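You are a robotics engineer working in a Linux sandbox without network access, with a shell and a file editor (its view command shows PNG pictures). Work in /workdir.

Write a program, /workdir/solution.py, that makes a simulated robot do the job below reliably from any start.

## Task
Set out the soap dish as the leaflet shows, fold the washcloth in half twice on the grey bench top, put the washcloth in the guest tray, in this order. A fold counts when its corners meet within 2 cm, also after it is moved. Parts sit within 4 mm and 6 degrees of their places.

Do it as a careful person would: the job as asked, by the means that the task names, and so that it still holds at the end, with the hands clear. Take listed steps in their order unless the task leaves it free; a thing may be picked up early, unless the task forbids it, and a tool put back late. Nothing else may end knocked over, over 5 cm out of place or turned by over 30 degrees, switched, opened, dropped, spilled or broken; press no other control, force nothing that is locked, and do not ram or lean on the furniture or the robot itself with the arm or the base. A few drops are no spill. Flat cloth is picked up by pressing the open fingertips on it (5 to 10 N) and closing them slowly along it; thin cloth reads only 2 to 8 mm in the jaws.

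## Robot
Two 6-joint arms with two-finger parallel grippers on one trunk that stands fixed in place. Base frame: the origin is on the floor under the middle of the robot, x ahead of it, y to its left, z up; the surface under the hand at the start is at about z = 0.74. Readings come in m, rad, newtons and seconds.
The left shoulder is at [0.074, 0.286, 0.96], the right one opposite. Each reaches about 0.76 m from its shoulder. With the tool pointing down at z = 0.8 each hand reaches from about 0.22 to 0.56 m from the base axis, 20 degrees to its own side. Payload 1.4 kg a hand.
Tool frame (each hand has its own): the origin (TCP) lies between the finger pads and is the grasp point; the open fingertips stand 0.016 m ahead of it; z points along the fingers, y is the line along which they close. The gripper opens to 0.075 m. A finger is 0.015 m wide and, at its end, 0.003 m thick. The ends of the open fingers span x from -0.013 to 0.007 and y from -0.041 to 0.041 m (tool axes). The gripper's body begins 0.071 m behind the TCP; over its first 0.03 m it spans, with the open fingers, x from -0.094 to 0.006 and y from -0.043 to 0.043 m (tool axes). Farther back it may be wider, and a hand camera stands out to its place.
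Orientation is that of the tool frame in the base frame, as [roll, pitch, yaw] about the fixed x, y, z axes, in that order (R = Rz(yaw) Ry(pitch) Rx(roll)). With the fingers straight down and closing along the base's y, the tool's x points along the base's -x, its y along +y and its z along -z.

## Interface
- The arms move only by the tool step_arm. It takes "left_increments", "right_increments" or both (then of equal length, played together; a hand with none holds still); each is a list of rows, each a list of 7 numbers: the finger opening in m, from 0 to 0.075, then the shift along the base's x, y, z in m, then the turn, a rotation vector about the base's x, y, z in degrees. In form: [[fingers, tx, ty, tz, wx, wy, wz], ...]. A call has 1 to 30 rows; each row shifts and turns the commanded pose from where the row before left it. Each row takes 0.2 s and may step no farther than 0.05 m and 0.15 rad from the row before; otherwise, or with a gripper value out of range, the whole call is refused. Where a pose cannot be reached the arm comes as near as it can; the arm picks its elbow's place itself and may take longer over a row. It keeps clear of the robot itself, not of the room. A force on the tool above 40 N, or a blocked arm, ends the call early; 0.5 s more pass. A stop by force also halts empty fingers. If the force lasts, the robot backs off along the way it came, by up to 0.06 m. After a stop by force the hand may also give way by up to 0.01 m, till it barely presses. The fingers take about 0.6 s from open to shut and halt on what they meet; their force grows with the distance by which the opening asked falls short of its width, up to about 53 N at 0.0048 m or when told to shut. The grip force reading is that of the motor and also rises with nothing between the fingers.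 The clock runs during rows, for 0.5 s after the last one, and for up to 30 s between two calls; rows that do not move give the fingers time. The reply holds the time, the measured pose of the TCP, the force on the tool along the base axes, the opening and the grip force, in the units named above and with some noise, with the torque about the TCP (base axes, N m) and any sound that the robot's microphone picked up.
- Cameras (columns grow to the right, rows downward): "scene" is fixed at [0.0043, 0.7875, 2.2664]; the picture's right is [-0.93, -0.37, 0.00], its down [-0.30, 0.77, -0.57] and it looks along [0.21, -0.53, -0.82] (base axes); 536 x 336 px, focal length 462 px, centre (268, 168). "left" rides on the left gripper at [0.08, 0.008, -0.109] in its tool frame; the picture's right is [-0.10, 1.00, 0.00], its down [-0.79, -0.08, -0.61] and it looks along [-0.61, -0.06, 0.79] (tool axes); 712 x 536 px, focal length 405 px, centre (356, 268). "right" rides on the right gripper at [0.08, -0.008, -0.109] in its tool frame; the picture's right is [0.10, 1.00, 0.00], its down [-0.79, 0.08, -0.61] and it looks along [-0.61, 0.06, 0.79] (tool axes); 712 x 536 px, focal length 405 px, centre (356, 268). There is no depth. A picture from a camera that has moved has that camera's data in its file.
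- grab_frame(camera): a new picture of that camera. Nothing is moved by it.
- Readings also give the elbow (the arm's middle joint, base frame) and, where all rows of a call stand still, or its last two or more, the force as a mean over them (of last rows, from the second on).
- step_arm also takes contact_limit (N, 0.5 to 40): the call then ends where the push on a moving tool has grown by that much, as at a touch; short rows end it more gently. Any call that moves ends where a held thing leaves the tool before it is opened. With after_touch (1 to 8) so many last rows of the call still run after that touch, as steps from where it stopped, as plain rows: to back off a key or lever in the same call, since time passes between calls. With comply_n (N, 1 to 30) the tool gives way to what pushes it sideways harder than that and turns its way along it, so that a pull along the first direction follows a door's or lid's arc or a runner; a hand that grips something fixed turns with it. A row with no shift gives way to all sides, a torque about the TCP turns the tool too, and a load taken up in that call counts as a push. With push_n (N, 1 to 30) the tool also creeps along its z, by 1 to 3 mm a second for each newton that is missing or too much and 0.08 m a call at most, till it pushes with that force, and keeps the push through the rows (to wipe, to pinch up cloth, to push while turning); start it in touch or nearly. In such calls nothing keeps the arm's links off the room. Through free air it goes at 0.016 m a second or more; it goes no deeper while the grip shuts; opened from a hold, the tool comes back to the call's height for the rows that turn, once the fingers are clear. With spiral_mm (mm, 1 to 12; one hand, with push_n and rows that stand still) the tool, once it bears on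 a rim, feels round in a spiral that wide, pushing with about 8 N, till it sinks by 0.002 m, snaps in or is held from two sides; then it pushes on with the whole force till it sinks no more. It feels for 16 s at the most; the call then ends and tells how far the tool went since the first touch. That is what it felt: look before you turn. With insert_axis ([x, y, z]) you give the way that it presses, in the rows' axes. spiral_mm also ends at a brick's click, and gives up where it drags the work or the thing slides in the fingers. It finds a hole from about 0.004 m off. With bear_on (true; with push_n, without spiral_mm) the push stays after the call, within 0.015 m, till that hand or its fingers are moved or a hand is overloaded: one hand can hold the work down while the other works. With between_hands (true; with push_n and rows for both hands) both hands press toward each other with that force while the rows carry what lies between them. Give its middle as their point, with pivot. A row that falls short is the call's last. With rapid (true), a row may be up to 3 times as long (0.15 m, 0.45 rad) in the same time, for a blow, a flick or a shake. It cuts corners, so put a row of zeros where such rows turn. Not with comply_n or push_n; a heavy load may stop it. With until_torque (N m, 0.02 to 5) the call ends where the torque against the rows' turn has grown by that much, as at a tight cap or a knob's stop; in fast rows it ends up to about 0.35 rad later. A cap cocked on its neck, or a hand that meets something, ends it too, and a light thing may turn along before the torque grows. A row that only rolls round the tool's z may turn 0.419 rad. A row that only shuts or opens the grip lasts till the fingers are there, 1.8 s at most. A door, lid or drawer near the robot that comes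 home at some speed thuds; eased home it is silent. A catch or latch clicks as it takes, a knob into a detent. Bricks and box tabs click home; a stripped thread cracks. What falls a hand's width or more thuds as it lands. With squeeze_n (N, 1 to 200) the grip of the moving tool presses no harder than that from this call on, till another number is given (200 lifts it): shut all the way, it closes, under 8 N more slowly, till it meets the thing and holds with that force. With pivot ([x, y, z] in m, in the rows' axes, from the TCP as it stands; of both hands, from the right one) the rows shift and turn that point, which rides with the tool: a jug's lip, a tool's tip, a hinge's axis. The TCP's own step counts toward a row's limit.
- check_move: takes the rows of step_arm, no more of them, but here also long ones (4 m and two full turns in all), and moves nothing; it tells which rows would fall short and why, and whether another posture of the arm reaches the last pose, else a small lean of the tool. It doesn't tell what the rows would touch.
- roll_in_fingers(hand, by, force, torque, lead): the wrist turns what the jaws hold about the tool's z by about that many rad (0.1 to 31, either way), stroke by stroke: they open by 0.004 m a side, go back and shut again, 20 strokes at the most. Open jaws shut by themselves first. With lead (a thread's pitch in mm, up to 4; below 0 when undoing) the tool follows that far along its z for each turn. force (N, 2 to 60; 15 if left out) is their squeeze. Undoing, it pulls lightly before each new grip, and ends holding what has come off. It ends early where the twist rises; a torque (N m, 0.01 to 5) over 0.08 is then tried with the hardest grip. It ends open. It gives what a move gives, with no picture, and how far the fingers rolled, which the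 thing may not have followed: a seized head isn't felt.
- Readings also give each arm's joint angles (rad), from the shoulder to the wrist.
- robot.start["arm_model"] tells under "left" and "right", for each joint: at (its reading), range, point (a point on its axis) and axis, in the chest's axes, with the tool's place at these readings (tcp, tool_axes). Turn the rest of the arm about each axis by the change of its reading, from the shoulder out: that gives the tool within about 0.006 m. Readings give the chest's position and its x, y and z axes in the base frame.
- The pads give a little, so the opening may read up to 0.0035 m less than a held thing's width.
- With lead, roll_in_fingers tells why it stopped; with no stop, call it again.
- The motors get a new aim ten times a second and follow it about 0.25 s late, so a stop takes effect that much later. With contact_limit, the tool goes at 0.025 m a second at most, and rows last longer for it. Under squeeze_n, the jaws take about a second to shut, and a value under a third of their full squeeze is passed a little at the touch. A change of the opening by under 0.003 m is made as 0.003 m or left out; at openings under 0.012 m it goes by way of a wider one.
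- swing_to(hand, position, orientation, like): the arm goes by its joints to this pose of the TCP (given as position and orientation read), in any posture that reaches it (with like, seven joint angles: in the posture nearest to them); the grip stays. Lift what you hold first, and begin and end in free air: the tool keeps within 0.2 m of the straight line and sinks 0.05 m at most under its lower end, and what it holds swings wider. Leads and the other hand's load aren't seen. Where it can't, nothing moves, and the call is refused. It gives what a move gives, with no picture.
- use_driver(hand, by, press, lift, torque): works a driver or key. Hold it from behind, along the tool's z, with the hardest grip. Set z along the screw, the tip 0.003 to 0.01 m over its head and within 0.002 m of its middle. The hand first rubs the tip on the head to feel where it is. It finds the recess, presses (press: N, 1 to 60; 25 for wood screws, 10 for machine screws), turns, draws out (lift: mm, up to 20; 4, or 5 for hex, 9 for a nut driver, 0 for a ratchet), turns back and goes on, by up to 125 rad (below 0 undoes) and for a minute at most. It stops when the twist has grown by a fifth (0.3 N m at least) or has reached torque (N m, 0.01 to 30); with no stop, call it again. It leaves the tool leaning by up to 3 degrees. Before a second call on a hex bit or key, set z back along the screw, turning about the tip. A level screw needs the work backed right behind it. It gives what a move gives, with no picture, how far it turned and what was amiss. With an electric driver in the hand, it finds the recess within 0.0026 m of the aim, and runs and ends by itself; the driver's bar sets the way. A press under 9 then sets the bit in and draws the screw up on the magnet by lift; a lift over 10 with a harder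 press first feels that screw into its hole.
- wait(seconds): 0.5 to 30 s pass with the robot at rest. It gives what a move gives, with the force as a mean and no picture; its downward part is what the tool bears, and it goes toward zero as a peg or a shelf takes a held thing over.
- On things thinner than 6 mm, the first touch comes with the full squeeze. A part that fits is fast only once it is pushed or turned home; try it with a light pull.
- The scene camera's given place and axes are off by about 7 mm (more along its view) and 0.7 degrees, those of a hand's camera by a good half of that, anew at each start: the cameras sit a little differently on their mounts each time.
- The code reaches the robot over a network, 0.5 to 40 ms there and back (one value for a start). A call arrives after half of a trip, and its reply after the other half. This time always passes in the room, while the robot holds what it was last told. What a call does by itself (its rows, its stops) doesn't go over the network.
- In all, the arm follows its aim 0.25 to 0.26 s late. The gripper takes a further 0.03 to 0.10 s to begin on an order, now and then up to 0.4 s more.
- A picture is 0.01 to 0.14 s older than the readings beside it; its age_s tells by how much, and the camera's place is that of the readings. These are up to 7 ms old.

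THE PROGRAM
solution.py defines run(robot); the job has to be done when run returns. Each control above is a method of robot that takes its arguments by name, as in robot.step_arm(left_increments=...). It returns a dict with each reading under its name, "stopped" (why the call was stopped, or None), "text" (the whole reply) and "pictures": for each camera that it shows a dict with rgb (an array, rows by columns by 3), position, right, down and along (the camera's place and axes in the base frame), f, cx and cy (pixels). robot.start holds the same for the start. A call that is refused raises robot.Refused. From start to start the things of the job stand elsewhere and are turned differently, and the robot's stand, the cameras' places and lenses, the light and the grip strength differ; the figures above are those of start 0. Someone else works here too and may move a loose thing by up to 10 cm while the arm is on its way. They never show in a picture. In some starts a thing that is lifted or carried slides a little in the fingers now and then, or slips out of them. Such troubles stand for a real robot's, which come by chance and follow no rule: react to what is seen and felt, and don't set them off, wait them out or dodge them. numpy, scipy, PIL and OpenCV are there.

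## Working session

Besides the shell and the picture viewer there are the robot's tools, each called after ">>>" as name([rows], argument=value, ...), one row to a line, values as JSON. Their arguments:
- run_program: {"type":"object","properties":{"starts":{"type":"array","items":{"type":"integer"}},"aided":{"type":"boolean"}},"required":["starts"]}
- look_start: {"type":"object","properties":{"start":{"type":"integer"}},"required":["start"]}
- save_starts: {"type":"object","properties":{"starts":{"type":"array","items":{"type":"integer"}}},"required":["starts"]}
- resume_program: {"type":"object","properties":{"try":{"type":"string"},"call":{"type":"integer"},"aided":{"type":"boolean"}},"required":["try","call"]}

Start 0 reads:
time_s: 0.0
left_position: [0.2686, 0.0515, 1.0045]
left_orientation: [3.138, 0.007, 3.129]
left_contact_force: [-0.3, 0.6, 1.0]
left_moment: [0.04, 0.0, 0.0]
left_grip_width: 0.075
left_gripper_force: 0.1
left_joint angles: [0.782, 0.325, 0.0, 1.347, 1.468, 1.578, 0.77]
left_elbow: [0.134, 0.227, 1.2098]
right_position: [0.3389, -0.2444, 0.9563]
right_orientation: [3.131, 0.003, -3.139]
right_contact_force: [0.4, -0.2, 0.0]
right_moment: [0.0, -0.01, -0.02]
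right_grip_width: 0.075
right_gripper_force: 0.0
right_joint angles: [0.166, 0.211, 0.0, 1.686, 1.241, 1.56, 0.164]
right_elbow: [0.1339, -0.288, 1.218]
chest position: [0.0001, 0.0, 0.9601]
chest axes: [[1.0, -0.0004, 0.0], [0.0004, 1.0, 0.0], [0.0, 0.0, 1.0]]
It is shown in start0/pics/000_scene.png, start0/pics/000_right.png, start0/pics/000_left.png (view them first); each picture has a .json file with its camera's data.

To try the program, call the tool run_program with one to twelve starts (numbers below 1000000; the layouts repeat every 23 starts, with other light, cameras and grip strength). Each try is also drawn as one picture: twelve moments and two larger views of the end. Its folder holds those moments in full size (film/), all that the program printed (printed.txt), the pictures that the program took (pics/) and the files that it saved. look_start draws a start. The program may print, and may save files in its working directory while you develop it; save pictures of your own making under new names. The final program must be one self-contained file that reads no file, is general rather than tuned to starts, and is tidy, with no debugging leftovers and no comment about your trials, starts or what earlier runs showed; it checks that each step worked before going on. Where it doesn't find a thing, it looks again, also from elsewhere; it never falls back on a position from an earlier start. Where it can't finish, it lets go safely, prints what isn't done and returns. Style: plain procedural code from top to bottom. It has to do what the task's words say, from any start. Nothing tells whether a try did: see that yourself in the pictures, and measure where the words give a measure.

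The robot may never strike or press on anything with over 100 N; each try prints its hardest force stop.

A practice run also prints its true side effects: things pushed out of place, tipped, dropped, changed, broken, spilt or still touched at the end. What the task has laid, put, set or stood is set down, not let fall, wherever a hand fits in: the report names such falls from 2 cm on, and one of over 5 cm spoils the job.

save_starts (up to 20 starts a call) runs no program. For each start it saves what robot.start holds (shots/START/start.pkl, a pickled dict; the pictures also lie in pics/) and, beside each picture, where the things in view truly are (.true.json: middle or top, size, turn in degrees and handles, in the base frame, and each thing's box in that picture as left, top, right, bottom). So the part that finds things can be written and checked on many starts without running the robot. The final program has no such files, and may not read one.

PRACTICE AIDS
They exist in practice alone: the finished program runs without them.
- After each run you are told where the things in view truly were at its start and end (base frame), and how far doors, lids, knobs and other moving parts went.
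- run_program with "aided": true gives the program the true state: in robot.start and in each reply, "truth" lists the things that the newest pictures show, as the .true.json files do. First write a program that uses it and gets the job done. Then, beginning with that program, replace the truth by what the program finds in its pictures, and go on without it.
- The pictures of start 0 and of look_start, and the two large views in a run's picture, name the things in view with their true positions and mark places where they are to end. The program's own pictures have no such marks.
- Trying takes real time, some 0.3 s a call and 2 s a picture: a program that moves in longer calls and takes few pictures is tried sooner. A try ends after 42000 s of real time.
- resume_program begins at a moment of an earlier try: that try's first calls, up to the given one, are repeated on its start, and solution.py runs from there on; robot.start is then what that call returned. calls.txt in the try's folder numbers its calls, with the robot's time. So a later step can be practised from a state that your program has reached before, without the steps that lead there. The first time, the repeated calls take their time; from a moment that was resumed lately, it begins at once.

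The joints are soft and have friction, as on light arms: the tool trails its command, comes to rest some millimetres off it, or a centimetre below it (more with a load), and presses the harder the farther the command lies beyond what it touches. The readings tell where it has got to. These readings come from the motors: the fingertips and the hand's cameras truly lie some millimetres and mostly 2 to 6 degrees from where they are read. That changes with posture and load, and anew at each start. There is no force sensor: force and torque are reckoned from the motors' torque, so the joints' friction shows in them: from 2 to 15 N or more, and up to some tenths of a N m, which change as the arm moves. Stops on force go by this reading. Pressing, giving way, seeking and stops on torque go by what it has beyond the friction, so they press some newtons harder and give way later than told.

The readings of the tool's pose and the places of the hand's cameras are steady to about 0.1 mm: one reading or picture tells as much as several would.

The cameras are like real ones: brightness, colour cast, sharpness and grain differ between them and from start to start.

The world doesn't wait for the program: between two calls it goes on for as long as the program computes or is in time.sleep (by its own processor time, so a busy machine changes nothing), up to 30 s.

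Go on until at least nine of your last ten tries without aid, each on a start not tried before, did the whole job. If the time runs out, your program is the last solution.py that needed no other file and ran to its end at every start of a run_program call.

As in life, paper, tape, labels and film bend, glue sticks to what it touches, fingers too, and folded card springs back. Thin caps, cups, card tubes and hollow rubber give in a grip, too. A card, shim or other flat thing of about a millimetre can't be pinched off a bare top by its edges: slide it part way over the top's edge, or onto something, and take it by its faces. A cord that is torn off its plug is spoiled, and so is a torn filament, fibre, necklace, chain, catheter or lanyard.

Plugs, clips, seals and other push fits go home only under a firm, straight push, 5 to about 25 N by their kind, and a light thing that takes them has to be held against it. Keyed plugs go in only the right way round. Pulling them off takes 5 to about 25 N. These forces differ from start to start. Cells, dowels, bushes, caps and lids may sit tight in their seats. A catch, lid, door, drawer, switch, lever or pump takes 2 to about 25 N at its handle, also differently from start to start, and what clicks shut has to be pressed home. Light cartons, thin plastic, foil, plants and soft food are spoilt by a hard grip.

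```bash
cd /workdir; ls -laR . | head -50; cat start0/pics/*.json; nproc; free -g; python3 -c "import cv2, scipy, numpy; print(cv2.__version__, scipy.__version__, numpy.__version__)"
```

```text
.:
total 16
drwxr-xr-x  4 agent agent 4096 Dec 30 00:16 .
drwxr-xr-x 22 root  root  4096 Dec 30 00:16 ..
drwxr-xr-x  2 agent agent 4096 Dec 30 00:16 pics
drwxr-xr-x  3 agent agent 4096 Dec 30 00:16 start0

./pics:
total 8
drwxr-xr-x 2 agent agent 4096 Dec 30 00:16 .
drwxr-xr-x 4 agent agent 4096 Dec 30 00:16 ..

./start0:
total 12
drwxr-xr-x 3 agent agent 4096 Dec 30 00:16 .
drwxr-xr-x 4 agent agent 4096 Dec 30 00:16 ..
drwxr-xr-x 2 agent agent 4096 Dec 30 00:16 pics

./start0/pics:
total 1256
drwxr-xr-x 2 agent agent   4096 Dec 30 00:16 .
drwxr-xr-x 3 agent agent   4096 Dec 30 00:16 ..
-rw-r--r-- 1 agent agent    195 Jan  1  1970 000_left.json
-rw-r--r-- 1 agent agent 418638 Jan  1  1970 000_left.png
-rw-r--r-- 1 agent agent    197 Jan  1  1970 000_right.json
-rw-r--r-- 1 agent agent 549748 Jan  1  1970 000_right.png
-rw-r--r-- 1 agent agent    198 Jan  1  1970 000_scene.json
-rw-r--r-- 1 agent agent 288092 Jan  1  1970 000_scene.png
{"position": [0.1888, 0.0603, 1.1127], "right": [0.11, 0.994, 0.0036], "down": [0.7815, -0.0887, 0.6177], "along": [0.6142, -0.0651, -0.7865], "f": 405.1, "cx": 356.0, "cy": 268.0, "age_s": 0.05}{"position": [0.2586, -0.2538, 1.0667], "right": [-0.0991, 0.995, 0.0095], "down": [0.7845, 0.0722, 0.616], "along": [0.6122, 0.0685, -0.7877], "f": 405.1, "cx": 356.0, "cy": 268.0, "age_s": 0.026}{"position": [0.0043, 0.7875, 2.2664], "right": [-0.9304, -0.3666, 0.0], "down": [-0.3023, 0.7674, -0.5654], "along": [0.2073, -0.5261, -0.8248], "f": 461.6, "cx": 268.0, "cy": 168.0, "age_s": 0.09}2
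               total        used        free      shared  buff/cache   available
Mem:               3           0           3           0           0           3
Swap:              0           0           0
4.12.0 1.16.1 2.3.5
```

View /workdir/start0/pics/000_scene.png

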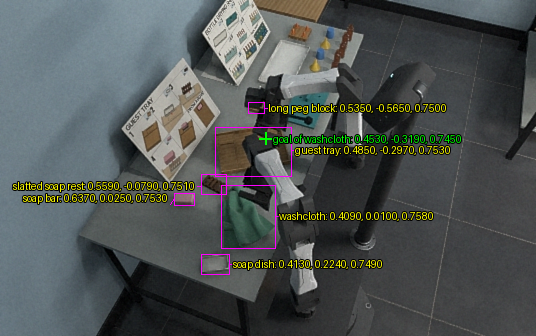

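View /workdir/start0/pics/000_right.png

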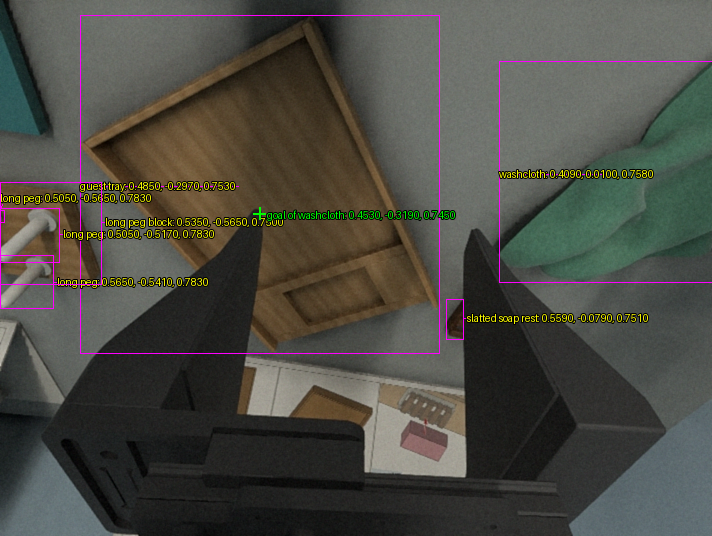

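View /workdir/start0/pics/000_left.png

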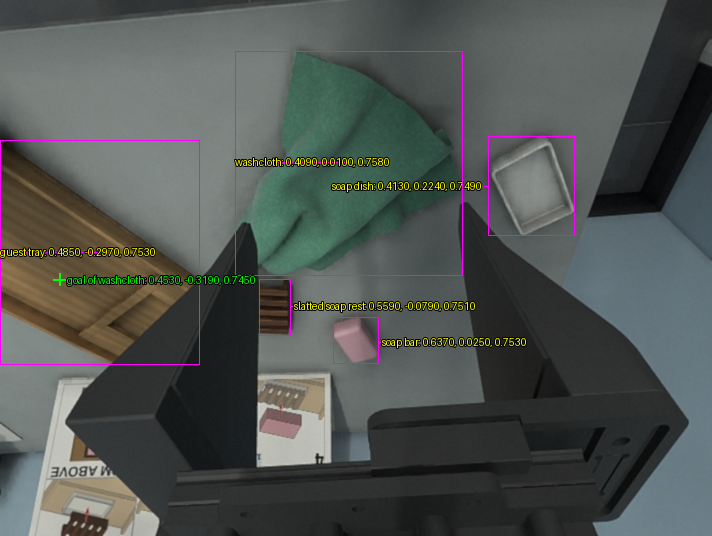

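>>> save_starts(starts=[0,1,2,3,4,5,6,7,8,9,10,11])

```text
shots/0: start.pkl, pics/000_scene.true.json, pics/000_right.true.json, pics/000_left.true.json
shots/1: start.pkl, pics/000_scene.true.json, pics/000_right.true.json, pics/000_left.true.json
shots/2: start.pkl, pics/000_scene.true.json, pics/000_right.true.json, pics/000_left.true.json
shots/3: start.pkl, pics/000_scene.true.json, pics/000_right.true.json, pics/000_left.true.json
shots/4: start.pkl, pics/000_scene.true.json, pics/000_right.true.json, pics/000_left.true.json
shots/5: start.pkl, pics/000_scene.true.json, pics/000_right.true.json, pics/000_left.true.json
shots/6: start.pkl, pics/000_scene.true.json, pics/000_right.true.json, pics/000_left.true.json
shots/7: start.pkl, pics/000_scene.true.json, pics/000_right.true.json, pics/000_left.true.json
shots/8: start.pkl, pics/000_scene.true.json, pics/000_right.true.json, pics/000_left.true.json
shots/9: start.pkl, pics/000_scene.true.json, pics/000_right.true.json, pics/000_left.true.json
shots/10: start.pkl, pics/000_scene.true.json, pics/000_right.true.json, pics/000_left.true.json
shots/11: start.pkl, pics/000_scene.true.json, pics/000_right.true.json, pics/000_left.true.json
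```

>>> look_start(start=1)

```text
time_s: 0.0
left_position: [0.2725, 0.0249, 0.9869]
left_orientation: [-3.138, 0.012, 3.129]
left_contact_force: [-0.6, -1.2, 0.6]
left_moment: [0.01, 0.0, 0.01]
left_grip_width: 0.0751
left_gripper_force: 0.2
left_joint angles: [0.824, 0.4, 0.0, 1.314, 1.417, 1.578, 0.812]
left_elbow: [0.1431, 0.2101, 1.2028]
right_position: [0.3168, -0.2329, 0.9564]
right_orientation: [3.127, 0.002, -3.14]
right_contact_force: [-0.5, -0.1, 0.1]
right_moment: [0.01, -0.01, 0.0]
right_grip_width: 0.0751
right_gripper_force: 0.0
right_joint angles: [0.213, 0.14, 0.0, 1.77, 1.229, 1.557, 0.211]
right_elbow: [0.115, -0.2879, 1.2209]
chest position: [0.0001, -0.0, 0.96]
chest axes: [[1.0, -0.0004, 0.0], [0.0004, 1.0, 0.0], [0.0, 0.0, 1.0]]
pictures: runs/002_start1/pics/000_scene.png, runs/002_start1/pics/000_right.png, runs/002_start1/pics/000_left.png
```

```bash
cd /workdir; ls; ls shots/0 shots/0/pics; cat shots/0/pics/*.true.json | python3 -c "import sys; print(sys.stdin.read()[:6000])"; python3 -c "
import pickle
d=pickle.load(open('shots/0/start.pkl','rb'))
for k,v in d.items():
    if k!='pictures': print(k, ':', v)
print({k:list(v.keys()) for k,v in d['pictures'].items()})
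"
```

```text
pics
runs
shots
start0
shots/0:
pics
start.pkl

shots/0/pics:
000_left.json
000_left.png
000_left.true.json
000_right.json
000_right.png
000_right.true.json
000_scene.json
000_scene.png
000_scene.true.json
{"time_s": 0.0, "things": [{"name": "guest tray", "centre": [0.485, -0.297, 0.753], "size": [0.206, 0.284, 0.026], "yaw": -57.0, "tilt": 0, "foot_top_z": [0.74, 0.766], "box": [0, 140, 199, 364]}, {"name": "soap dish", "centre": [0.413, 0.224, 0.749], "size": [0.095, 0.058, 0.018], "yaw": -151.0, "tilt": 0, "foot_top_z": [0.74, 0.758], "box": [488, 136, 574, 235]}, {"name": "slatted soap rest", "centre": [0.559, -0.079, 0.751], "size": [0.084, 0.047, 0.022], "yaw": -10.0, "tilt": 0, "foot_top_z": [0.74, 0.762], "box": [259, 279, 290, 335]}, {"name": "soap bar", "centre": [0.637, 0.025, 0.753], "size": [0.074, 0.042, 0.026], "yaw": 18.0, "tilt": 0, "foot_top_z": [0.74, 0.766], "box": [333, 317, 378, 363]}, {"name": "washcloth", "centre": [0.409, 0.01, 0.758], "corners": [[0.474, -0.097, 0.762], [0.49, 0.003, 0.758], [0.412, 0.153, 0.744], [0.267, 0.005, 0.746]], "top_z": 0.794, "own_corners": [[0.441, 0.012, 0.743], [0.488, -0.087, 0.743], [0.267, 0.005, 0.746], [0.412, 0.153, 0.744]], "lies_open": 0.43, "box": [235, 51, 462, 275]}, {"name": "grey bench top", "top": [0.585, -0.45, 0.74], "size": [1.48, 0.68], "yaw": -90.0}, {"name": "guest tray", "top": [0.453, -0.319, 0.745], "size": [0.194, 0.194], "yaw": -57.0}, {"name": "long peg", "centre": [0.505, -0.517, 0.783], "size": [0.023, 0.023, 0.069], "yaw": -90.0, "tilt": 0, "foot_top_z": [0.749, 0.818]}, {"name": "long peg", "centre": [0.505, -0.565, 0.783], "size": [0.023, 0.023, 0.069], "yaw": -90.0, "tilt": 0, "foot_top_z": [0.749, 0.818]}, {"name": "long peg", "centre": [0.565, -0.541, 0.783], "size":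 [0.023, 0.023, 0.069], "yaw": -90.0, "tilt": 0, "foot_top_z": [0.749, 0.818]}, {"name": "long peg block", "centre": [0.535, -0.565, 0.75], "size": [0.136, 0.1, 0.02], "yaw": -90.0, "tilt": 0, "foot_top_z": [0.74, 0.76]}]}{"time_s": 0.0, "things": [{"name": "guest tray", "centre": [0.485, -0.297, 0.753], "size": [0.206, 0.284, 0.026], "yaw": -57.0, "tilt": 0, "foot_top_z": [0.74, 0.766], "box": [80, 15, 439, 353]}, {"name": "soap dish", "centre": [0.413, 0.224, 0.749], "size": [0.095, 0.058, 0.018], "yaw": -151.0, "tilt": 0, "foot_top_z": [0.74, 0.758]}, {"name": "slatted soap rest", "centre": [0.559, -0.079, 0.751], "size": [0.084, 0.047, 0.022], "yaw": -10.0, "tilt": 0, "foot_top_z": [0.74, 0.762], "box": [446, 299, 463, 339]}, {"name": "soap bar", "centre": [0.637, 0.025, 0.753], "size": [0.074, 0.042, 0.026], "yaw": 18.0, "tilt": 0, "foot_top_z": [0.74, 0.766]}, {"name": "washcloth", "centre": [0.409, 0.01, 0.758], "corners": [[0.474, -0.097, 0.762], [0.49, 0.003, 0.758], [0.412, 0.153, 0.744], [0.267, 0.005, 0.746]], "top_z": 0.794, "own_corners": [[0.441, 0.012, 0.743], [0.488, -0.087, 0.743], [0.267, 0.005, 0.746], [0.412, 0.153, 0.744]], "lies_open": 0.43, "box": [499, 61, 712, 282]}, {"name": "grey bench top", "top": [0.585, -0.45, 0.74], "size": [1.48, 0.68], "yaw": -90.0}, {"name": "guest tray", "top": [0.453, -0.319, 0.745], "size": [0.194, 0.194], "yaw": -57.0}, {"name": "long peg", "centre": [0.505, -0.517, 0.783], "size": [0.023, 0.023, 0.069], "yaw": -90.0, "tilt": 0, "foot_top_z": [0.749, 0.818], "box": [0, 208, 59, 262]}, {"name": "long peg", "centre": [0.505, -0.565, 0.783], "size": [0.023, 0.023, 0.069], "yaw": -90.0, "tilt": 0, "foot_top_z": [0.749, 0.818], "box": [0, 210, 4, 222]}, {"name": "long peg", "centre": [0.565, -0.541, 0.783], "size": [0.023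, 0.023, 0.069], "yaw": -90.0, "tilt": 0, "foot_top_z": [0.749, 0.818], "box": [0, 255, 53, 308]}, {"name": "long peg block", "centre": [0.535, -0.565, 0.75], "size": [0.136, 0.1, 0.02], "yaw": -90.0, "tilt": 0, "foot_top_z": [0.74, 0.76], "box": [0, 182, 101, 284]}]}{"time_s": 0.0, "things": [{"name": "guest tray", "centre": [0.485, -0.297, 0.753], "size": [0.206, 0.284, 0.026], "yaw": -57.0, "tilt": 0, "foot_top_z": [0.74, 0.766], "box": [215, 127, 291, 176]}, {"name": "soap dish", "centre": [0.413, 0.224, 0.749], "size": [0.095, 0.058, 0.018], "yaw": -151.0, "tilt": 0, "foot_top_z": [0.74, 0.758], "box": [201, 254, 229, 274]}, {"name": "slatted soap rest", "centre": [0.559, -0.079, 0.751], "size": [0.084, 0.047, 0.022], "yaw": -10.0, "tilt": 0, "foot_top_z": [0.74, 0.762], "box": [201, 174, 226, 194]}, {"name": "soap bar", "centre": [0.637, 0.025, 0.753], "size": [0.074, 0.042, 0.026], "yaw": 18.0, "tilt": 0, "foot_top_z": [0.74, 0.766], "box": [174, 193, 194, 205]}, {"name": "washcloth", "centre": [0.409, 0.01, 0.758], "corners": [[0.474, -0.097, 0.762], [0.49, 0.003, 0.758], [0.412, 0.153, 0.744], [0.267, 0.005, 0.746]], "top_z": 0.794, "own_corners": [[0.441, 0.012, 0.743], [0.488, -0.087, 0.743], [0.267, 0.005, 0.746], [0.412, 0.153, 0.744]], "lies_open": 0.43, "box": [221, 185, 275, 248]}, {"name": "grey bench top", "top": [0.585, -0.45, 0.74], "size": [1.48, 0.68], "yaw": -90.0}, {"name": "guest tray", "top": [0.453, -0.319, 0.745], "size": [0.194, 0.194], "yaw": -57.0}, {"name": "long peg", "centre": [0.505, -0.517, 0.783], "size": [0.023, 0.023, 0.069], "yaw": -90.0, "tilt": 0, "foot_top_z": [0.749, 0.818]}, {"name": "long peg", "centre": [0.505, -0.565, 0.783], "size": [0.023, 0.023, 0.069], "yaw": -90.0, "tilt": 0, "foot_top_z": [0.749, 0.818]}, {"name": "long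 peg", "centre": [0.565, -0.541, 0.783], "size": [0.023, 0.023, 0.069], "yaw": -90.0, "tilt": 0, "foot_top_z": [0.749, 0.818]}, {"name": "long peg block", "centre": [0.535, -0.565, 0.75], "size": [0.136, 0.1, 0.02], "yaw": -90.0, "tilt": 0, "foot_top_z": [0.74, 0.76], "box": [248, 102, 264, 113]}]}
stopped : None
text : time_s: 0.0
left_position: [0.2686, 0.0515, 1.0045]
left_orientation: [3.138, 0.007, 3.129]
left_contact_force: [-0.3, 0.6, 1.0]
left_moment: [0.04, 0.0, 0.0]
left_grip_width: 0.075
left_gripper_force: 0.1
left_joint angles: [0.782, 0.325, 0.0, 1.347, 1.468, 1.578, 0.77]
left_elbow: [0.134, 0.227, 1.2098]
right_position: [0.3389, -0.2444, 0.9563]
right_orientation: [3.131, 0.003, -3.139]
right_contact_force: [0.4, -0.2, 0.0]
right_moment: [0.0, -0.01, -0.02]
right_grip_width: 0.075
right_gripper_force: 0.0
right_joint angles: [0.166, 0.211, 0.0, 1.686, 1.241, 1.56, 0.164]
right_elbow: [0.1339, -0.288, 1.218]
chest position: [0.0001, 0.0, 0.9601]
chest axes: [[1.0, -0.0004, 0.0], [0.0004, 1.0, 0.0], [0.0, 0.0, 1.0]]
time_s : 0.0
left_position : [0.2686, 0.0515, 1.0045]
left_orientation : [3.138, 0.007, 3.129]
left_contact_force : [-0.3, 0.6, 1.0]
left_moment : [0.04, 0.0, 0.0]
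left_grip_width : 0.075
left_gripper_force : 0.1
left_joint angles : [0.782, 0.325, 0.0, 1.347, 1.468, 1.578, 0.77]
left_elbow : [0.134, 0.227, 1.2098]
right_position : [0.3389, -0.2444, 0.9563]
right_orientation : [3.131, 0.003, -3.139]
right_contact_force : [0.4, -0.2, 0.0]
right_moment : [0.0, -0.01, -0.02]
right_grip_width : 0.075
right_gripper_force : 0.0
right_joint angles : [0.166, 0.211, 0.0, 1.686, 1.241, 1.56, 0.164]
right_elbow : [0.1339, -0.288, 1.218]
chest position : [0.0001, 0.0, 0.9601]
chest axes : [[1.0, -0.0004, 0.0], [0.0004, 1.0, 0.0], [0.0, 0.0, 1.0]]
arm_model : {'left': {'at': [0.78121, 0.32411, 0.0, 1.34757, 1.46695, 1.57813, 0.76952], 'range': [[-2.58309, 3.01942], [-1.53589, 2.05949], [0.0, 0.0], [0.03491, 3.05433], [-1.53589, 1.53589], [0.03491, 3.10669], [-2.05949, 2.05949]], 'point': [[0.06, 0.3, -0.0409], [0.0742, 0.2859, 0.0], [0.0742, 0.2859, 0.0], [0.1339, 0.2267, 0.2503], [0.3113, 0.0508, 0.2853], [0.3395, 0.0229, 0.2114], [0.3117, 0.0508, 0.176]], 'axis': [[0.0, 0.0, -1.0], [0.7041, 0.7101, 0.0], [0.0, 0.0, 0.0], [0.7041, 0.7101, 0.0], [0.7041, 0.7101, 0.0], [0.7101, -0.7041, 0.0029], [-0.0072, -0.0032, 1.0]], 'slides': [False, False, False, False, False, False, False], 'tcp': [0.2686, 0.0517, 0.0446], 'tool_axes': [[-0.9999, 0.0117, -0.0072], [0.0117, 0.9999, 0.0033], [0.0072, 0.0032, -1.0]]}, 'right': {'at': [0.16598, 0.21066, 0.0, 1.68529, 1.24058, 1.56102, 0.16406], 'range': [[-2.58309, 3.01942], [-1.53589, 2.05949], [0.0, 0.0], [0.03491, 3.05433], [-1.53589, 1.53589], [0.03491, 3.10669], [-2.05949, 2.05949]], 'point': [[0.06, -0.3, -0.0409], [0.0797, -0.2967, 0.0], [0.0797, -0.2967, 0.0], [0.1342, -0.2875, 0.2582], [0.382, -0.246, 0.2368], [0.4214, -0.2394, 0.163], [0.3825, -0.2456, 0.1275]], 'axis': [[0.0, 0.0, 1.0], [-0.1653, 0.9862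, 0.0], [0.0, 0.0, 0.0], [-0.1653, 0.9862, 0.0], [-0.1653, 0.9862, 0.0], [-0.9862, -0.1653, -0.0052], [0.0035, 0.0105, -0.9999]], 'slides': [False, False, False, False, False, False, False], 'tcp': [0.339, -0.2443, -0.0037], 'tool_axes': [[-1.0, -0.002, -0.0036], [-0.0021, 0.9999, 0.0105], [0.0035, 0.0105, -0.9999]]}}
{'scene': ['position', 'right', 'down', 'along', 'f', 'cx', 'cy', 'age_s', 'rgb'], 'right': ['position', 'right', 'down', 'along', 'f', 'cx', 'cy', 'age_s', 'rgb'], 'left': ['position', 'right', 'down', 'along', 'f', 'cx', 'cy', 'age_s', 'rgb']}
```

>>> save_starts(starts=[12,13,14,15,16,17,18,19,20,21,22])

```text
shots/12: start.pkl, pics/000_scene.true.json, pics/000_right.true.json, pics/000_left.true.json
shots/13: start.pkl, pics/000_scene.true.json, pics/000_right.true.json, pics/000_left.true.json
shots/14: start.pkl, pics/000_scene.true.json, pics/000_right.true.json, pics/000_left.true.json
shots/15: start.pkl, pics/000_scene.true.json, pics/000_right.true.json, pics/000_left.true.json
shots/16: start.pkl, pics/000_scene.true.json, pics/000_right.true.json, pics/000_left.true.json
shots/17: start.pkl, pics/000_scene.true.json, pics/000_right.true.json, pics/000_left.true.json
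shots/18: start.pkl, pics/000_scene.true.json, pics/000_right.true.json, pics/000_left.true.json
shots/19: start.pkl, pics/000_scene.true.json, pics/000_right.true.json, pics/000_left.true.json
shots/20: start.pkl, pics/000_scene.true.json, pics/000_right.true.json, pics/000_left.true.json
shots/21: start.pkl, pics/000_scene.true.json, pics/000_right.true.json, pics/000_left.true.json
shots/22: start.pkl, pics/000_scene.true.json, pics/000_right.true.json, pics/000_left.true.json
```

```bash
cd /workdir; mkdir -p dev view; cat > dev/mont.py <<'EOF'
import sys, cv2, numpy as np
def mont(files, cols, scale=1.0, labels=None, out='view/m.png'):
    ims=[]
    for i,f in enumerate(files):
        im=cv2.imread(f) if isinstance(f,str) else f
        im=cv2.resize(im,None,fx=scale,fy=scale,interpolation=cv2.INTER_AREA if scale<1 else cv2.INTER_CUBIC)
        lab=labels[i] if labels else (f[-28:] if isinstance(f,str) else str(i))
        cv2.putText(im,str(lab),(4,14),0,0.45,(0,255,255),1,cv2.LINE_AA)
        ims.append(im)
    h=max(i.shape[0] for i in ims); w=max(i.shape[1] for i in ims)
    rows=(len(ims)+cols-1)//cols
    M=np.zeros((rows*h,cols*w,3),np.uint8)
    for i,im in enumerate(ims):
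        r,c=divmod(i,cols); M[r*h:r*h+im.shape[0],c*w:c*w+im.shape[1]]=im
    cv2.imwrite(out,M)
if __name__=='__main__':
    mont(sys.argv[4:],int(sys.argv[2]),float(sys.argv[3]),out=sys.argv[1])
EOF
python3 dev/mont.py view/s1.png 3 1 $(for i in 0 1 2 3 4 5 6 7 8 9 10 11; do echo shots/$i/pics/000_scene.png; done)
python3 dev/mont.py view/s2.png 3 1 $(for i in 12 13 14 15 16 17 18 19 20 21 22; do echo shots/$i/pics/000_scene.png; done)
python3 - <<'EOF'
import json
for i in range(23):
    d=json.load(open(f'/workdir/shots/{i}/pics/000_scene.true.json'))
    print('---',i)
    for t in d['things']:
        n=t['name']
        if n=='washcloth': print('  cloth',t['centre'],t['own_corners'],t['lies_open'],t['top_z'])
        elif 'centre' in t and n in('guest tray','soap dish','slatted soap rest','soap bar'): print('  ',n,t['centre'],t['size'],t['yaw'],t['tilt'])
        elif 'top' in t: print('  T',n,t['top'],t['size'],t['yaw'])
    print('  others',sorted(set(t['name'] for t in d['things'])-{'washcloth','guest tray','soap dish','slatted soap rest','soap bar','grey bench top'}))
EOF
```

```text
--- 0
   guest tray [0.485, -0.297, 0.753] [0.206, 0.284, 0.026] -57.0 0
   soap dish [0.413, 0.224, 0.749] [0.095, 0.058, 0.018] -151.0 0
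   slatted soap rest [0.559, -0.079, 0.751] [0.084, 0.047, 0.022] -10.0 0
   soap bar [0.637, 0.025, 0.753] [0.074, 0.042, 0.026] 18.0 0
  cloth [0.409, 0.01, 0.758] [[0.441, 0.012, 0.743], [0.488, -0.087, 0.743], [0.267, 0.005, 0.746], [0.412, 0.153, 0.744]] 0.43 0.794
  T grey bench top [0.585, -0.45, 0.74] [1.48, 0.68] -90.0
  T guest tray [0.453, -0.319, 0.745] [0.194, 0.194] -57.0
  others ['long peg', 'long peg block']
--- 1
   guest tray [0.504, -0.363, 0.753] [0.206, 0.284, 0.026] 90.0 0
   soap dish [0.483, 0.172, 0.749] [0.095, 0.058, 0.018] -166.0 0
   slatted soap rest [0.633, 0.049, 0.751] [0.084, 0.047, 0.022] -159.0 0
   soap bar [0.607, -0.176, 0.753] [0.074, 0.042, 0.026] -124.0 0
  cloth [0.459, -0.04, 0.758] [[0.491, -0.038, 0.743], [0.538, -0.137, 0.743], [0.317, -0.045, 0.746], [0.462, 0.103, 0.744]] 0.43 0.794
  T grey bench top [0.635, -0.5, 0.74] [1.48, 0.68] -90.0
  T guest tray [0.543, -0.363, 0.745] [0.194, 0.194] 90.0
  others ['long peg']
--- 2
   guest tray [0.524, -0.28, 0.753] [0.206, 0.284, 0.026] -116.0 0
   soap dish [0.332, 0.191, 0.749] [0.095, 0.058, 0.018] 78.0 0
   slatted soap rest [0.609, -0.006, 0.751] [0.084, 0.047, 0.022] 148.0 0
   soap bar [0.545, 0.12, 0.753] [0.074, 0.042, 0.026] -90.0 0
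  cloth [0.459, 0.01, 0.758] [[0.491, 0.012, 0.743], [0.538, -0.087, 0.743], [0.317, 0.005, 0.746], [0.462, 0.153, 0.744]] 0.43 0.794
  T grey bench top [0.635, -0.45, 0.74] [1.48, 0.68] -90.0
  T guest tray [0.489, -0.263, 0.745] [0.194, 0.194] -116.0
  others []
--- 3
   guest tray [0.457, -0.316, 0.753] [0.206, 0.284, 0.026] -164.0 0
   soap dish [0.338, 0.227, 0.749] [0.095, 0.058, 0.018] -88.0 0
   slatted soap rest [0.631, 0.085, 0.751] [0.084, 0.047, 0.022] 18.0 0
   soap bar [0.445, 0.214, 0.753] [0.074, 0.042, 0.026] 98.0 0
  cloth [0.459, 0.01, 0.758] [[0.491, 0.012, 0.743], [0.538, -0.087, 0.743], [0.317, 0.005, 0.746], [0.462, 0.153, 0.744]] 0.43 0.794
  T grey bench top [0.635, -0.45, 0.74] [1.48, 0.68] -90.0
  T guest tray [0.446, -0.278, 0.745] [0.194, 0.194] -164.0
  others []
--- 4
   guest tray [0.5, -0.292, 0.753] [0.206, 0.284, 0.026] 78.0 0
   soap dish [0.566, -0.043, 0.749] [0.095, 0.058, 0.018] 47.0 0
   slatted soap rest [0.664, 0.23, 0.751] [0.084, 0.047, 0.022] -94.0 0
   soap bar [0.306, 0.276, 0.753] [0.074, 0.042, 0.026] -106.0 0
  cloth [0.392, 0.045, 0.757] [[0.406, 0.042, 0.743], [0.469, -0.05, 0.743], [0.249, 0.06, 0.747], [0.407, 0.176, 0.744]] 0.44 0.791
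  T grey bench top [0.585, -0.4, 0.74] [1.48, 0.68] -90.0
  T guest tray [0.538, -0.3, 0.745] [0.194, 0.194] 78.0
  others ['long peg']
--- 5
   guest tray [0.485, -0.169, 0.753] [0.206, 0.284, 0.026] 78.0 0
   soap dish [0.313, 0.321, 0.749] [0.095, 0.058, 0.018] 120.0 0
   slatted soap rest [0.621, 0.17, 0.751] [0.084, 0.047, 0.022] -43.0 0
   soap bar [0.466, 0.338, 0.753] [0.074, 0.042, 0.026] -29.0 0
  cloth [0.409, 0.11, 0.758] [[0.441, 0.112, 0.743], [0.488, 0.013, 0.743], [0.267, 0.105, 0.746], [0.412, 0.254, 0.744]] 0.43 0.794
  T grey bench top [0.585, -0.35, 0.74] [1.48, 0.68] -90.0
  T guest tray [0.523, -0.177, 0.745] [0.194, 0.194] 78.0
  others []
--- 6
   guest tray [0.505, -0.268, 0.753] [0.206, 0.284, 0.026] -175.0 0
   soap dish [0.364, 0.247, 0.749] [0.095, 0.058, 0.018] -97.0 0
   slatted soap rest [0.587, 0.1, 0.751] [0.084, 0.047, 0.022] 71.0 0
   soap bar [0.491, 0.258, 0.753] [0.074, 0.042, 0.026] -36.0 0
  cloth [0.451, 0.018, 0.758] [[0.475, 0.025, 0.743], [0.539, -0.063, 0.743], [0.318, 0.022, 0.743], [0.462, 0.163, 0.744]] 0.44 0.794
  T grey bench top [0.635, -0.4, 0.74] [1.48, 0.68] -90.0
  T guest tray [0.502, -0.229, 0.745] [0.194, 0.194] -175.0
  others []
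--- 7
   guest tray [0.396, -0.222, 0.753] [0.206, 0.284, 0.026] 85.0 0
   soap dish [0.283, 0.262, 0.749] [0.095, 0.058, 0.018] 129.0 0
   slatted soap rest [0.527, 0.216, 0.751] [0.084, 0.047, 0.022] -32.0 0
   soap bar [0.545, -0.016, 0.753] [0.074, 0.042, 0.026] -76.0 0
  cloth [0.359, 0.06, 0.758] [[0.391, 0.062, 0.743], [0.438, -0.037, 0.743], [0.217, 0.055, 0.746], [0.362, 0.204, 0.744]] 0.43 0.794
  T grey bench top [0.535, -0.4, 0.74] [1.48, 0.68] -90.0
  T guest tray [0.435, -0.226, 0.745] [0.194, 0.194] 85.0
  others []
--- 8
   guest tray [0.404, -0.291, 0.753] [0.206, 0.284, 0.026] 91.0 0
   soap dish [0.255, 0.217, 0.749] [0.095, 0.058, 0.018] -97.0 0
   slatted soap rest [0.556, 0.152, 0.751] [0.084, 0.047, 0.022] 147.0 0
   soap bar [0.391, 0.212, 0.753] [0.074, 0.042, 0.026] 51.0 0
  cloth [0.359, 0.01, 0.758] [[0.391, 0.012, 0.743], [0.438, -0.087, 0.743], [0.217, 0.005, 0.746], [0.362, 0.154, 0.744]] 0.43 0.794
  T grey bench top [0.535, -0.45, 0.74] [1.48, 0.68] -90.0
  T guest tray [0.443, -0.29, 0.745] [0.194, 0.194] 91.0
  others ['guest tray leaflet', 'long peg']
--- 9
   guest tray [0.472, -0.184, 0.753] [0.206, 0.284, 0.026] -30.0 0
   soap dish [0.354, 0.292, 0.749] [0.095, 0.058, 0.018] -70.0 0
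   slatted soap rest [0.598, 0.242, 0.751] [0.084, 0.047, 0.022] -100.0 0
   soap bar [0.459, 0.306, 0.753] [0.074, 0.042, 0.026] -107.0 0
  cloth [0.459, 0.11, 0.758] [[0.491, 0.112, 0.743], [0.538, 0.013, 0.743], [0.317, 0.105, 0.746], [0.462, 0.253, 0.744]] 0.43 0.794
  T grey bench top [0.635, -0.35, 0.74] [1.48, 0.68] -90.0
  T guest tray [0.453, -0.218, 0.745] [0.194, 0.194] -30.0
  others []
--- 10
   guest tray [0.515, -0.319, 0.753] [0.206, 0.284, 0.026] 75.0 0
   soap dish [0.392, 0.22, 0.749] [0.095, 0.058, 0.018] -128.0 0
   slatted soap rest [0.602, 0.118, 0.751] [0.084, 0.047, 0.022] 139.0 0
   soap bar [0.613, -0.028, 0.753] [0.074, 0.042, 0.026] 33.0 0
  cloth [0.459, 0.01, 0.758] [[0.491, 0.012, 0.743], [0.538, -0.087, 0.743], [0.317, 0.005, 0.746], [0.462, 0.153, 0.744]] 0.43 0.794
  T grey bench top [0.635, -0.45, 0.74] [1.48, 0.68] -90.0
  T guest tray [0.553, -0.329, 0.745] [0.194, 0.194] 75.0
  others []
--- 11
   guest tray [0.533, -0.338, 0.753] [0.206, 0.284, 0.026] -3.0 0
   soap dish [0.344, 0.152, 0.749] [0.095, 0.058, 0.018] 78.0 0
   slatted soap rest [0.611, -0.062, 0.751] [0.084, 0.047, 0.022] -136.0 0
   soap bar [0.655, 0.117, 0.753] [0.074, 0.042, 0.026] -6.0 0
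  cloth [0.459, -0.04, 0.758] [[0.491, -0.038, 0.743], [0.538, -0.137, 0.743], [0.317, -0.045, 0.746], [0.462, 0.103, 0.744]] 0.43 0.794
  T grey bench top [0.635, -0.5, 0.74] [1.48, 0.68] -90.0
  T guest tray [0.531, -0.377, 0.745] [0.194, 0.194] -3.0
  others []
--- 12
   guest tray [0.47, -0.227, 0.753] [0.206, 0.284, 0.026] -13.0 0
   soap dish [0.267, 0.277, 0.749] [0.095, 0.058, 0.018] 141.0 0
   slatted soap rest [0.526, 0.024, 0.751] [0.084, 0.047, 0.022] 128.0 0
   soap bar [0.417, 0.242, 0.753] [0.074, 0.042, 0.026] 120.0 0
  cloth [0.379, 0.044, 0.758] [[0.395, 0.041, 0.743], [0.452, -0.054, 0.743], [0.238, 0.047, 0.745], [0.404, 0.175, 0.744]] 0.42 0.793
  T grey bench top [0.535, -0.4, 0.74] [1.48, 0.68] -90.0
  T guest tray [0.461, -0.265, 0.745] [0.194, 0.194] -13.0
  others ['guest tray leaflet', 'long peg', 'long peg block']
--- 13
   guest tray [0.446, -0.351, 0.753] [0.206, 0.284, 0.026] -129.0 0
   soap dish [0.563, -0.041, 0.749] [0.095, 0.058, 0.018] 91.0 0
   slatted soap rest [0.458, 0.155, 0.751] [0.084, 0.047, 0.022] -73.0 0
   soap bar [0.315, 0.186, 0.753] [0.074, 0.042, 0.026] -113.0 0
  cloth [0.395, -0.042, 0.76] [[0.412, -0.041, 0.743], [0.473, -0.129, 0.743], [0.262, -0.039, 0.743], [0.401, 0.1, 0.744]] 0.37 0.796
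  T grey bench top [0.585, -0.5, 0.74] [1.48, 0.68] -90.0
  T guest tray [0.416, -0.326, 0.745] [0.194, 0.194] -129.0
  others []
--- 14
   guest tray [0.504, -0.275, 0.753] [0.206, 0.284, 0.026] 107.0 0
   soap dish [0.595, 0.124, 0.749] [0.095, 0.058, 0.018] -88.0 0
   slatted soap rest [0.472, 0.2, 0.751] [0.084, 0.047, 0.022] 160.0 0
   soap bar [0.607, -0.031, 0.753] [0.074, 0.042, 0.026] -177.0 0
  cloth [0.439, -0.006, 0.759] [[0.461, -0.001, 0.743], [0.522, -0.101, 0.743], [0.325, 0.009, 0.743], [0.47, 0.132, 0.744]] 0.39 0.791
  T grey bench top [0.635, -0.45, 0.74] [1.48, 0.68] -90.0
  T guest tray [0.541, -0.264, 0.745] [0.194, 0.194] 107.0
  others []
--- 15
   guest tray [0.509, -0.336, 0.753] [0.206, 0.284, 0.026] 106.0 0
   soap dish [0.381, 0.151, 0.749] [0.095, 0.058, 0.018] -165.0 0
   slatted soap rest [0.695, 0.081, 0.751] [0.084, 0.047, 0.022] 3.0 0
   soap bar [0.51, 0.141, 0.753] [0.074, 0.042, 0.026] -103.0 0
  cloth [0.409, -0.04, 0.758] [[0.441, -0.038, 0.743], [0.488, -0.137, 0.743], [0.267, -0.045, 0.746], [0.412, 0.103, 0.744]] 0.43 0.794
  T grey bench top [0.585, -0.5, 0.74] [1.48, 0.68] -90.0
  T guest tray [0.547, -0.325, 0.745] [0.194, 0.194] 106.0
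  others ['long peg']
--- 16
   guest tray [0.402, -0.207, 0.753] [0.206, 0.284, 0.026] 176.0 0
   soap dish [0.301, 0.261, 0.749] [0.095, 0.058, 0.018] 16.0 0
   slatted soap rest [0.525, 0.216, 0.751] [0.084, 0.047, 0.022] 83.0 0
   soap bar [0.485, 0.053, 0.753] [0.074, 0.042, 0.026] 4.0 0
  cloth [0.359, 0.06, 0.758] [[0.391, 0.062, 0.743], [0.438, -0.037, 0.743], [0.217, 0.055, 0.746], [0.362, 0.204, 0.744]] 0.43 0.794
  T grey bench top [0.535, -0.4, 0.74] [1.48, 0.68] -90.0
  T guest tray [0.405, -0.168, 0.745] [0.194, 0.194] 176.0
  others ['long peg']
--- 17
   guest tray [0.492, -0.37, 0.753] [0.206, 0.284, 0.026] -91.0 0
   soap dish [0.441, 0.167, 0.749] [0.095, 0.058, 0.018] -65.0 0
   slatted soap rest [0.622, -0.036, 0.751] [0.084, 0.047, 0.022] -60.0 0
   soap bar [0.541, 0.142, 0.753] [0.074, 0.042, 0.026] -120.0 0
  cloth [0.468, -0.07, 0.758] [[0.478, -0.07, 0.743], [0.556, -0.155, 0.743], [0.337, -0.07, 0.743], [0.469, 0.077, 0.744]] 0.41 0.794
  T grey bench top [0.635, -0.5, 0.74] [1.48, 0.68] -90.0
  T guest tray [0.453, -0.369, 0.745] [0.194, 0.194] -91.0
  others ['long peg']
--- 18
   guest tray [0.538, -0.297, 0.753] [0.206, 0.284, 0.026] 148.0 0
   soap dish [0.536, 0.215, 0.749] [0.095, 0.058, 0.018] -88.0 0
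   slatted soap rest [0.596, 0.084, 0.751] [0.084, 0.047, 0.022] 80.0 0
   soap bar [0.659, -0.051, 0.753] [0.074, 0.042, 0.026] -34.0 0
  cloth [0.436, -0.006, 0.758] [[0.453, -0.005, 0.743], [0.516, -0.096, 0.743], [0.292, -0.023, 0.748], [0.467, 0.127, 0.744]] 0.46 0.793
  T grey bench top [0.635, -0.45, 0.74] [1.48, 0.68] -90.0
  T guest tray [0.558, -0.264, 0.745] [0.194, 0.194] 148.0
  others ['long peg']
--- 19
   guest tray [0.446, -0.273, 0.753] [0.206, 0.284, 0.026] -77.0 0
   soap dish [0.42, 0.285, 0.749] [0.095, 0.058, 0.018] -155.0 0
   slatted soap rest [0.573, 0.127, 0.751] [0.084, 0.047, 0.022] -28.0 0
   soap bar [0.591, -0.043, 0.753] [0.074, 0.042, 0.026] -39.0 0
  cloth [0.409, 0.06, 0.758] [[0.441, 0.062, 0.743], [0.488, -0.037, 0.743], [0.267, 0.055, 0.746], [0.412, 0.203, 0.744]] 0.43 0.794
  T grey bench top [0.585, -0.4, 0.74] [1.48, 0.68] -90.0
  T guest tray [0.408, -0.282, 0.745] [0.194, 0.194] -77.0
  others ['long peg']
--- 20
   guest tray [0.46, -0.26, 0.753] [0.206, 0.284, 0.026] 97.0 0
   soap dish [0.532, 0.089, 0.749] [0.095, 0.058, 0.018] 16.0 0
   slatted soap rest [0.552, -0.031, 0.751] [0.084, 0.047, 0.022] -6.0 0
   soap bar [0.342, 0.22, 0.753] [0.074, 0.042, 0.026] 156.0 0
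  cloth [0.353, -0.015, 0.758] [[0.371, -0.018, 0.743], [0.431, -0.115, 0.743], [0.242, -0.006, 0.744], [0.361, 0.119, 0.744]] 0.39 0.789
  T grey bench top [0.535, -0.45, 0.74] [1.48, 0.68] -90.0
  T guest tray [0.498, -0.255, 0.745] [0.194, 0.194] 97.0
  others []
--- 21
   guest tray [0.487, -0.231, 0.753] [0.206, 0.284, 0.026] -13.0 0
   soap dish [0.393, 0.255, 0.749] [0.095, 0.058, 0.018] -161.0 0
   slatted soap rest [0.643, 0.202, 0.751] [0.084, 0.047, 0.022] -3.0 0
   soap bar [0.602, 0.095, 0.753] [0.074, 0.042, 0.026] 141.0 0
  cloth [0.394, 0.045, 0.759] [[0.406, 0.038, 0.743], [0.474, -0.045, 0.743], [0.26, 0.045, 0.743], [0.411, 0.185, 0.744]] 0.4 0.796
  T grey bench top [0.585, -0.4, 0.74] [1.48, 0.68] -90.0
  T guest tray [0.478, -0.269, 0.745] [0.194, 0.194] -13.0
  others []
--- 22
   guest tray [0.526, -0.193, 0.753] [0.206, 0.284, 0.026] 94.0 0
   soap dish [0.627, 0.335, 0.749] [0.095, 0.058, 0.018] -98.0 0
   slatted soap rest [0.564, 0.102, 0.751] [0.084, 0.047, 0.022] 123.0 0
   soap bar [0.319, 0.311, 0.753] [0.074, 0.042, 0.026] -102.0 0
  cloth [0.409, 0.11, 0.758] [[0.441, 0.112, 0.743], [0.488, 0.013, 0.743], [0.267, 0.105, 0.746], [0.412, 0.253, 0.744]] 0.43 0.794
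  T grey bench top [0.585, -0.35, 0.74] [1.48, 0.68] -90.0
  T guest tray [0.565, -0.19, 0.745] [0.194, 0.194] 94.0
  others []
```

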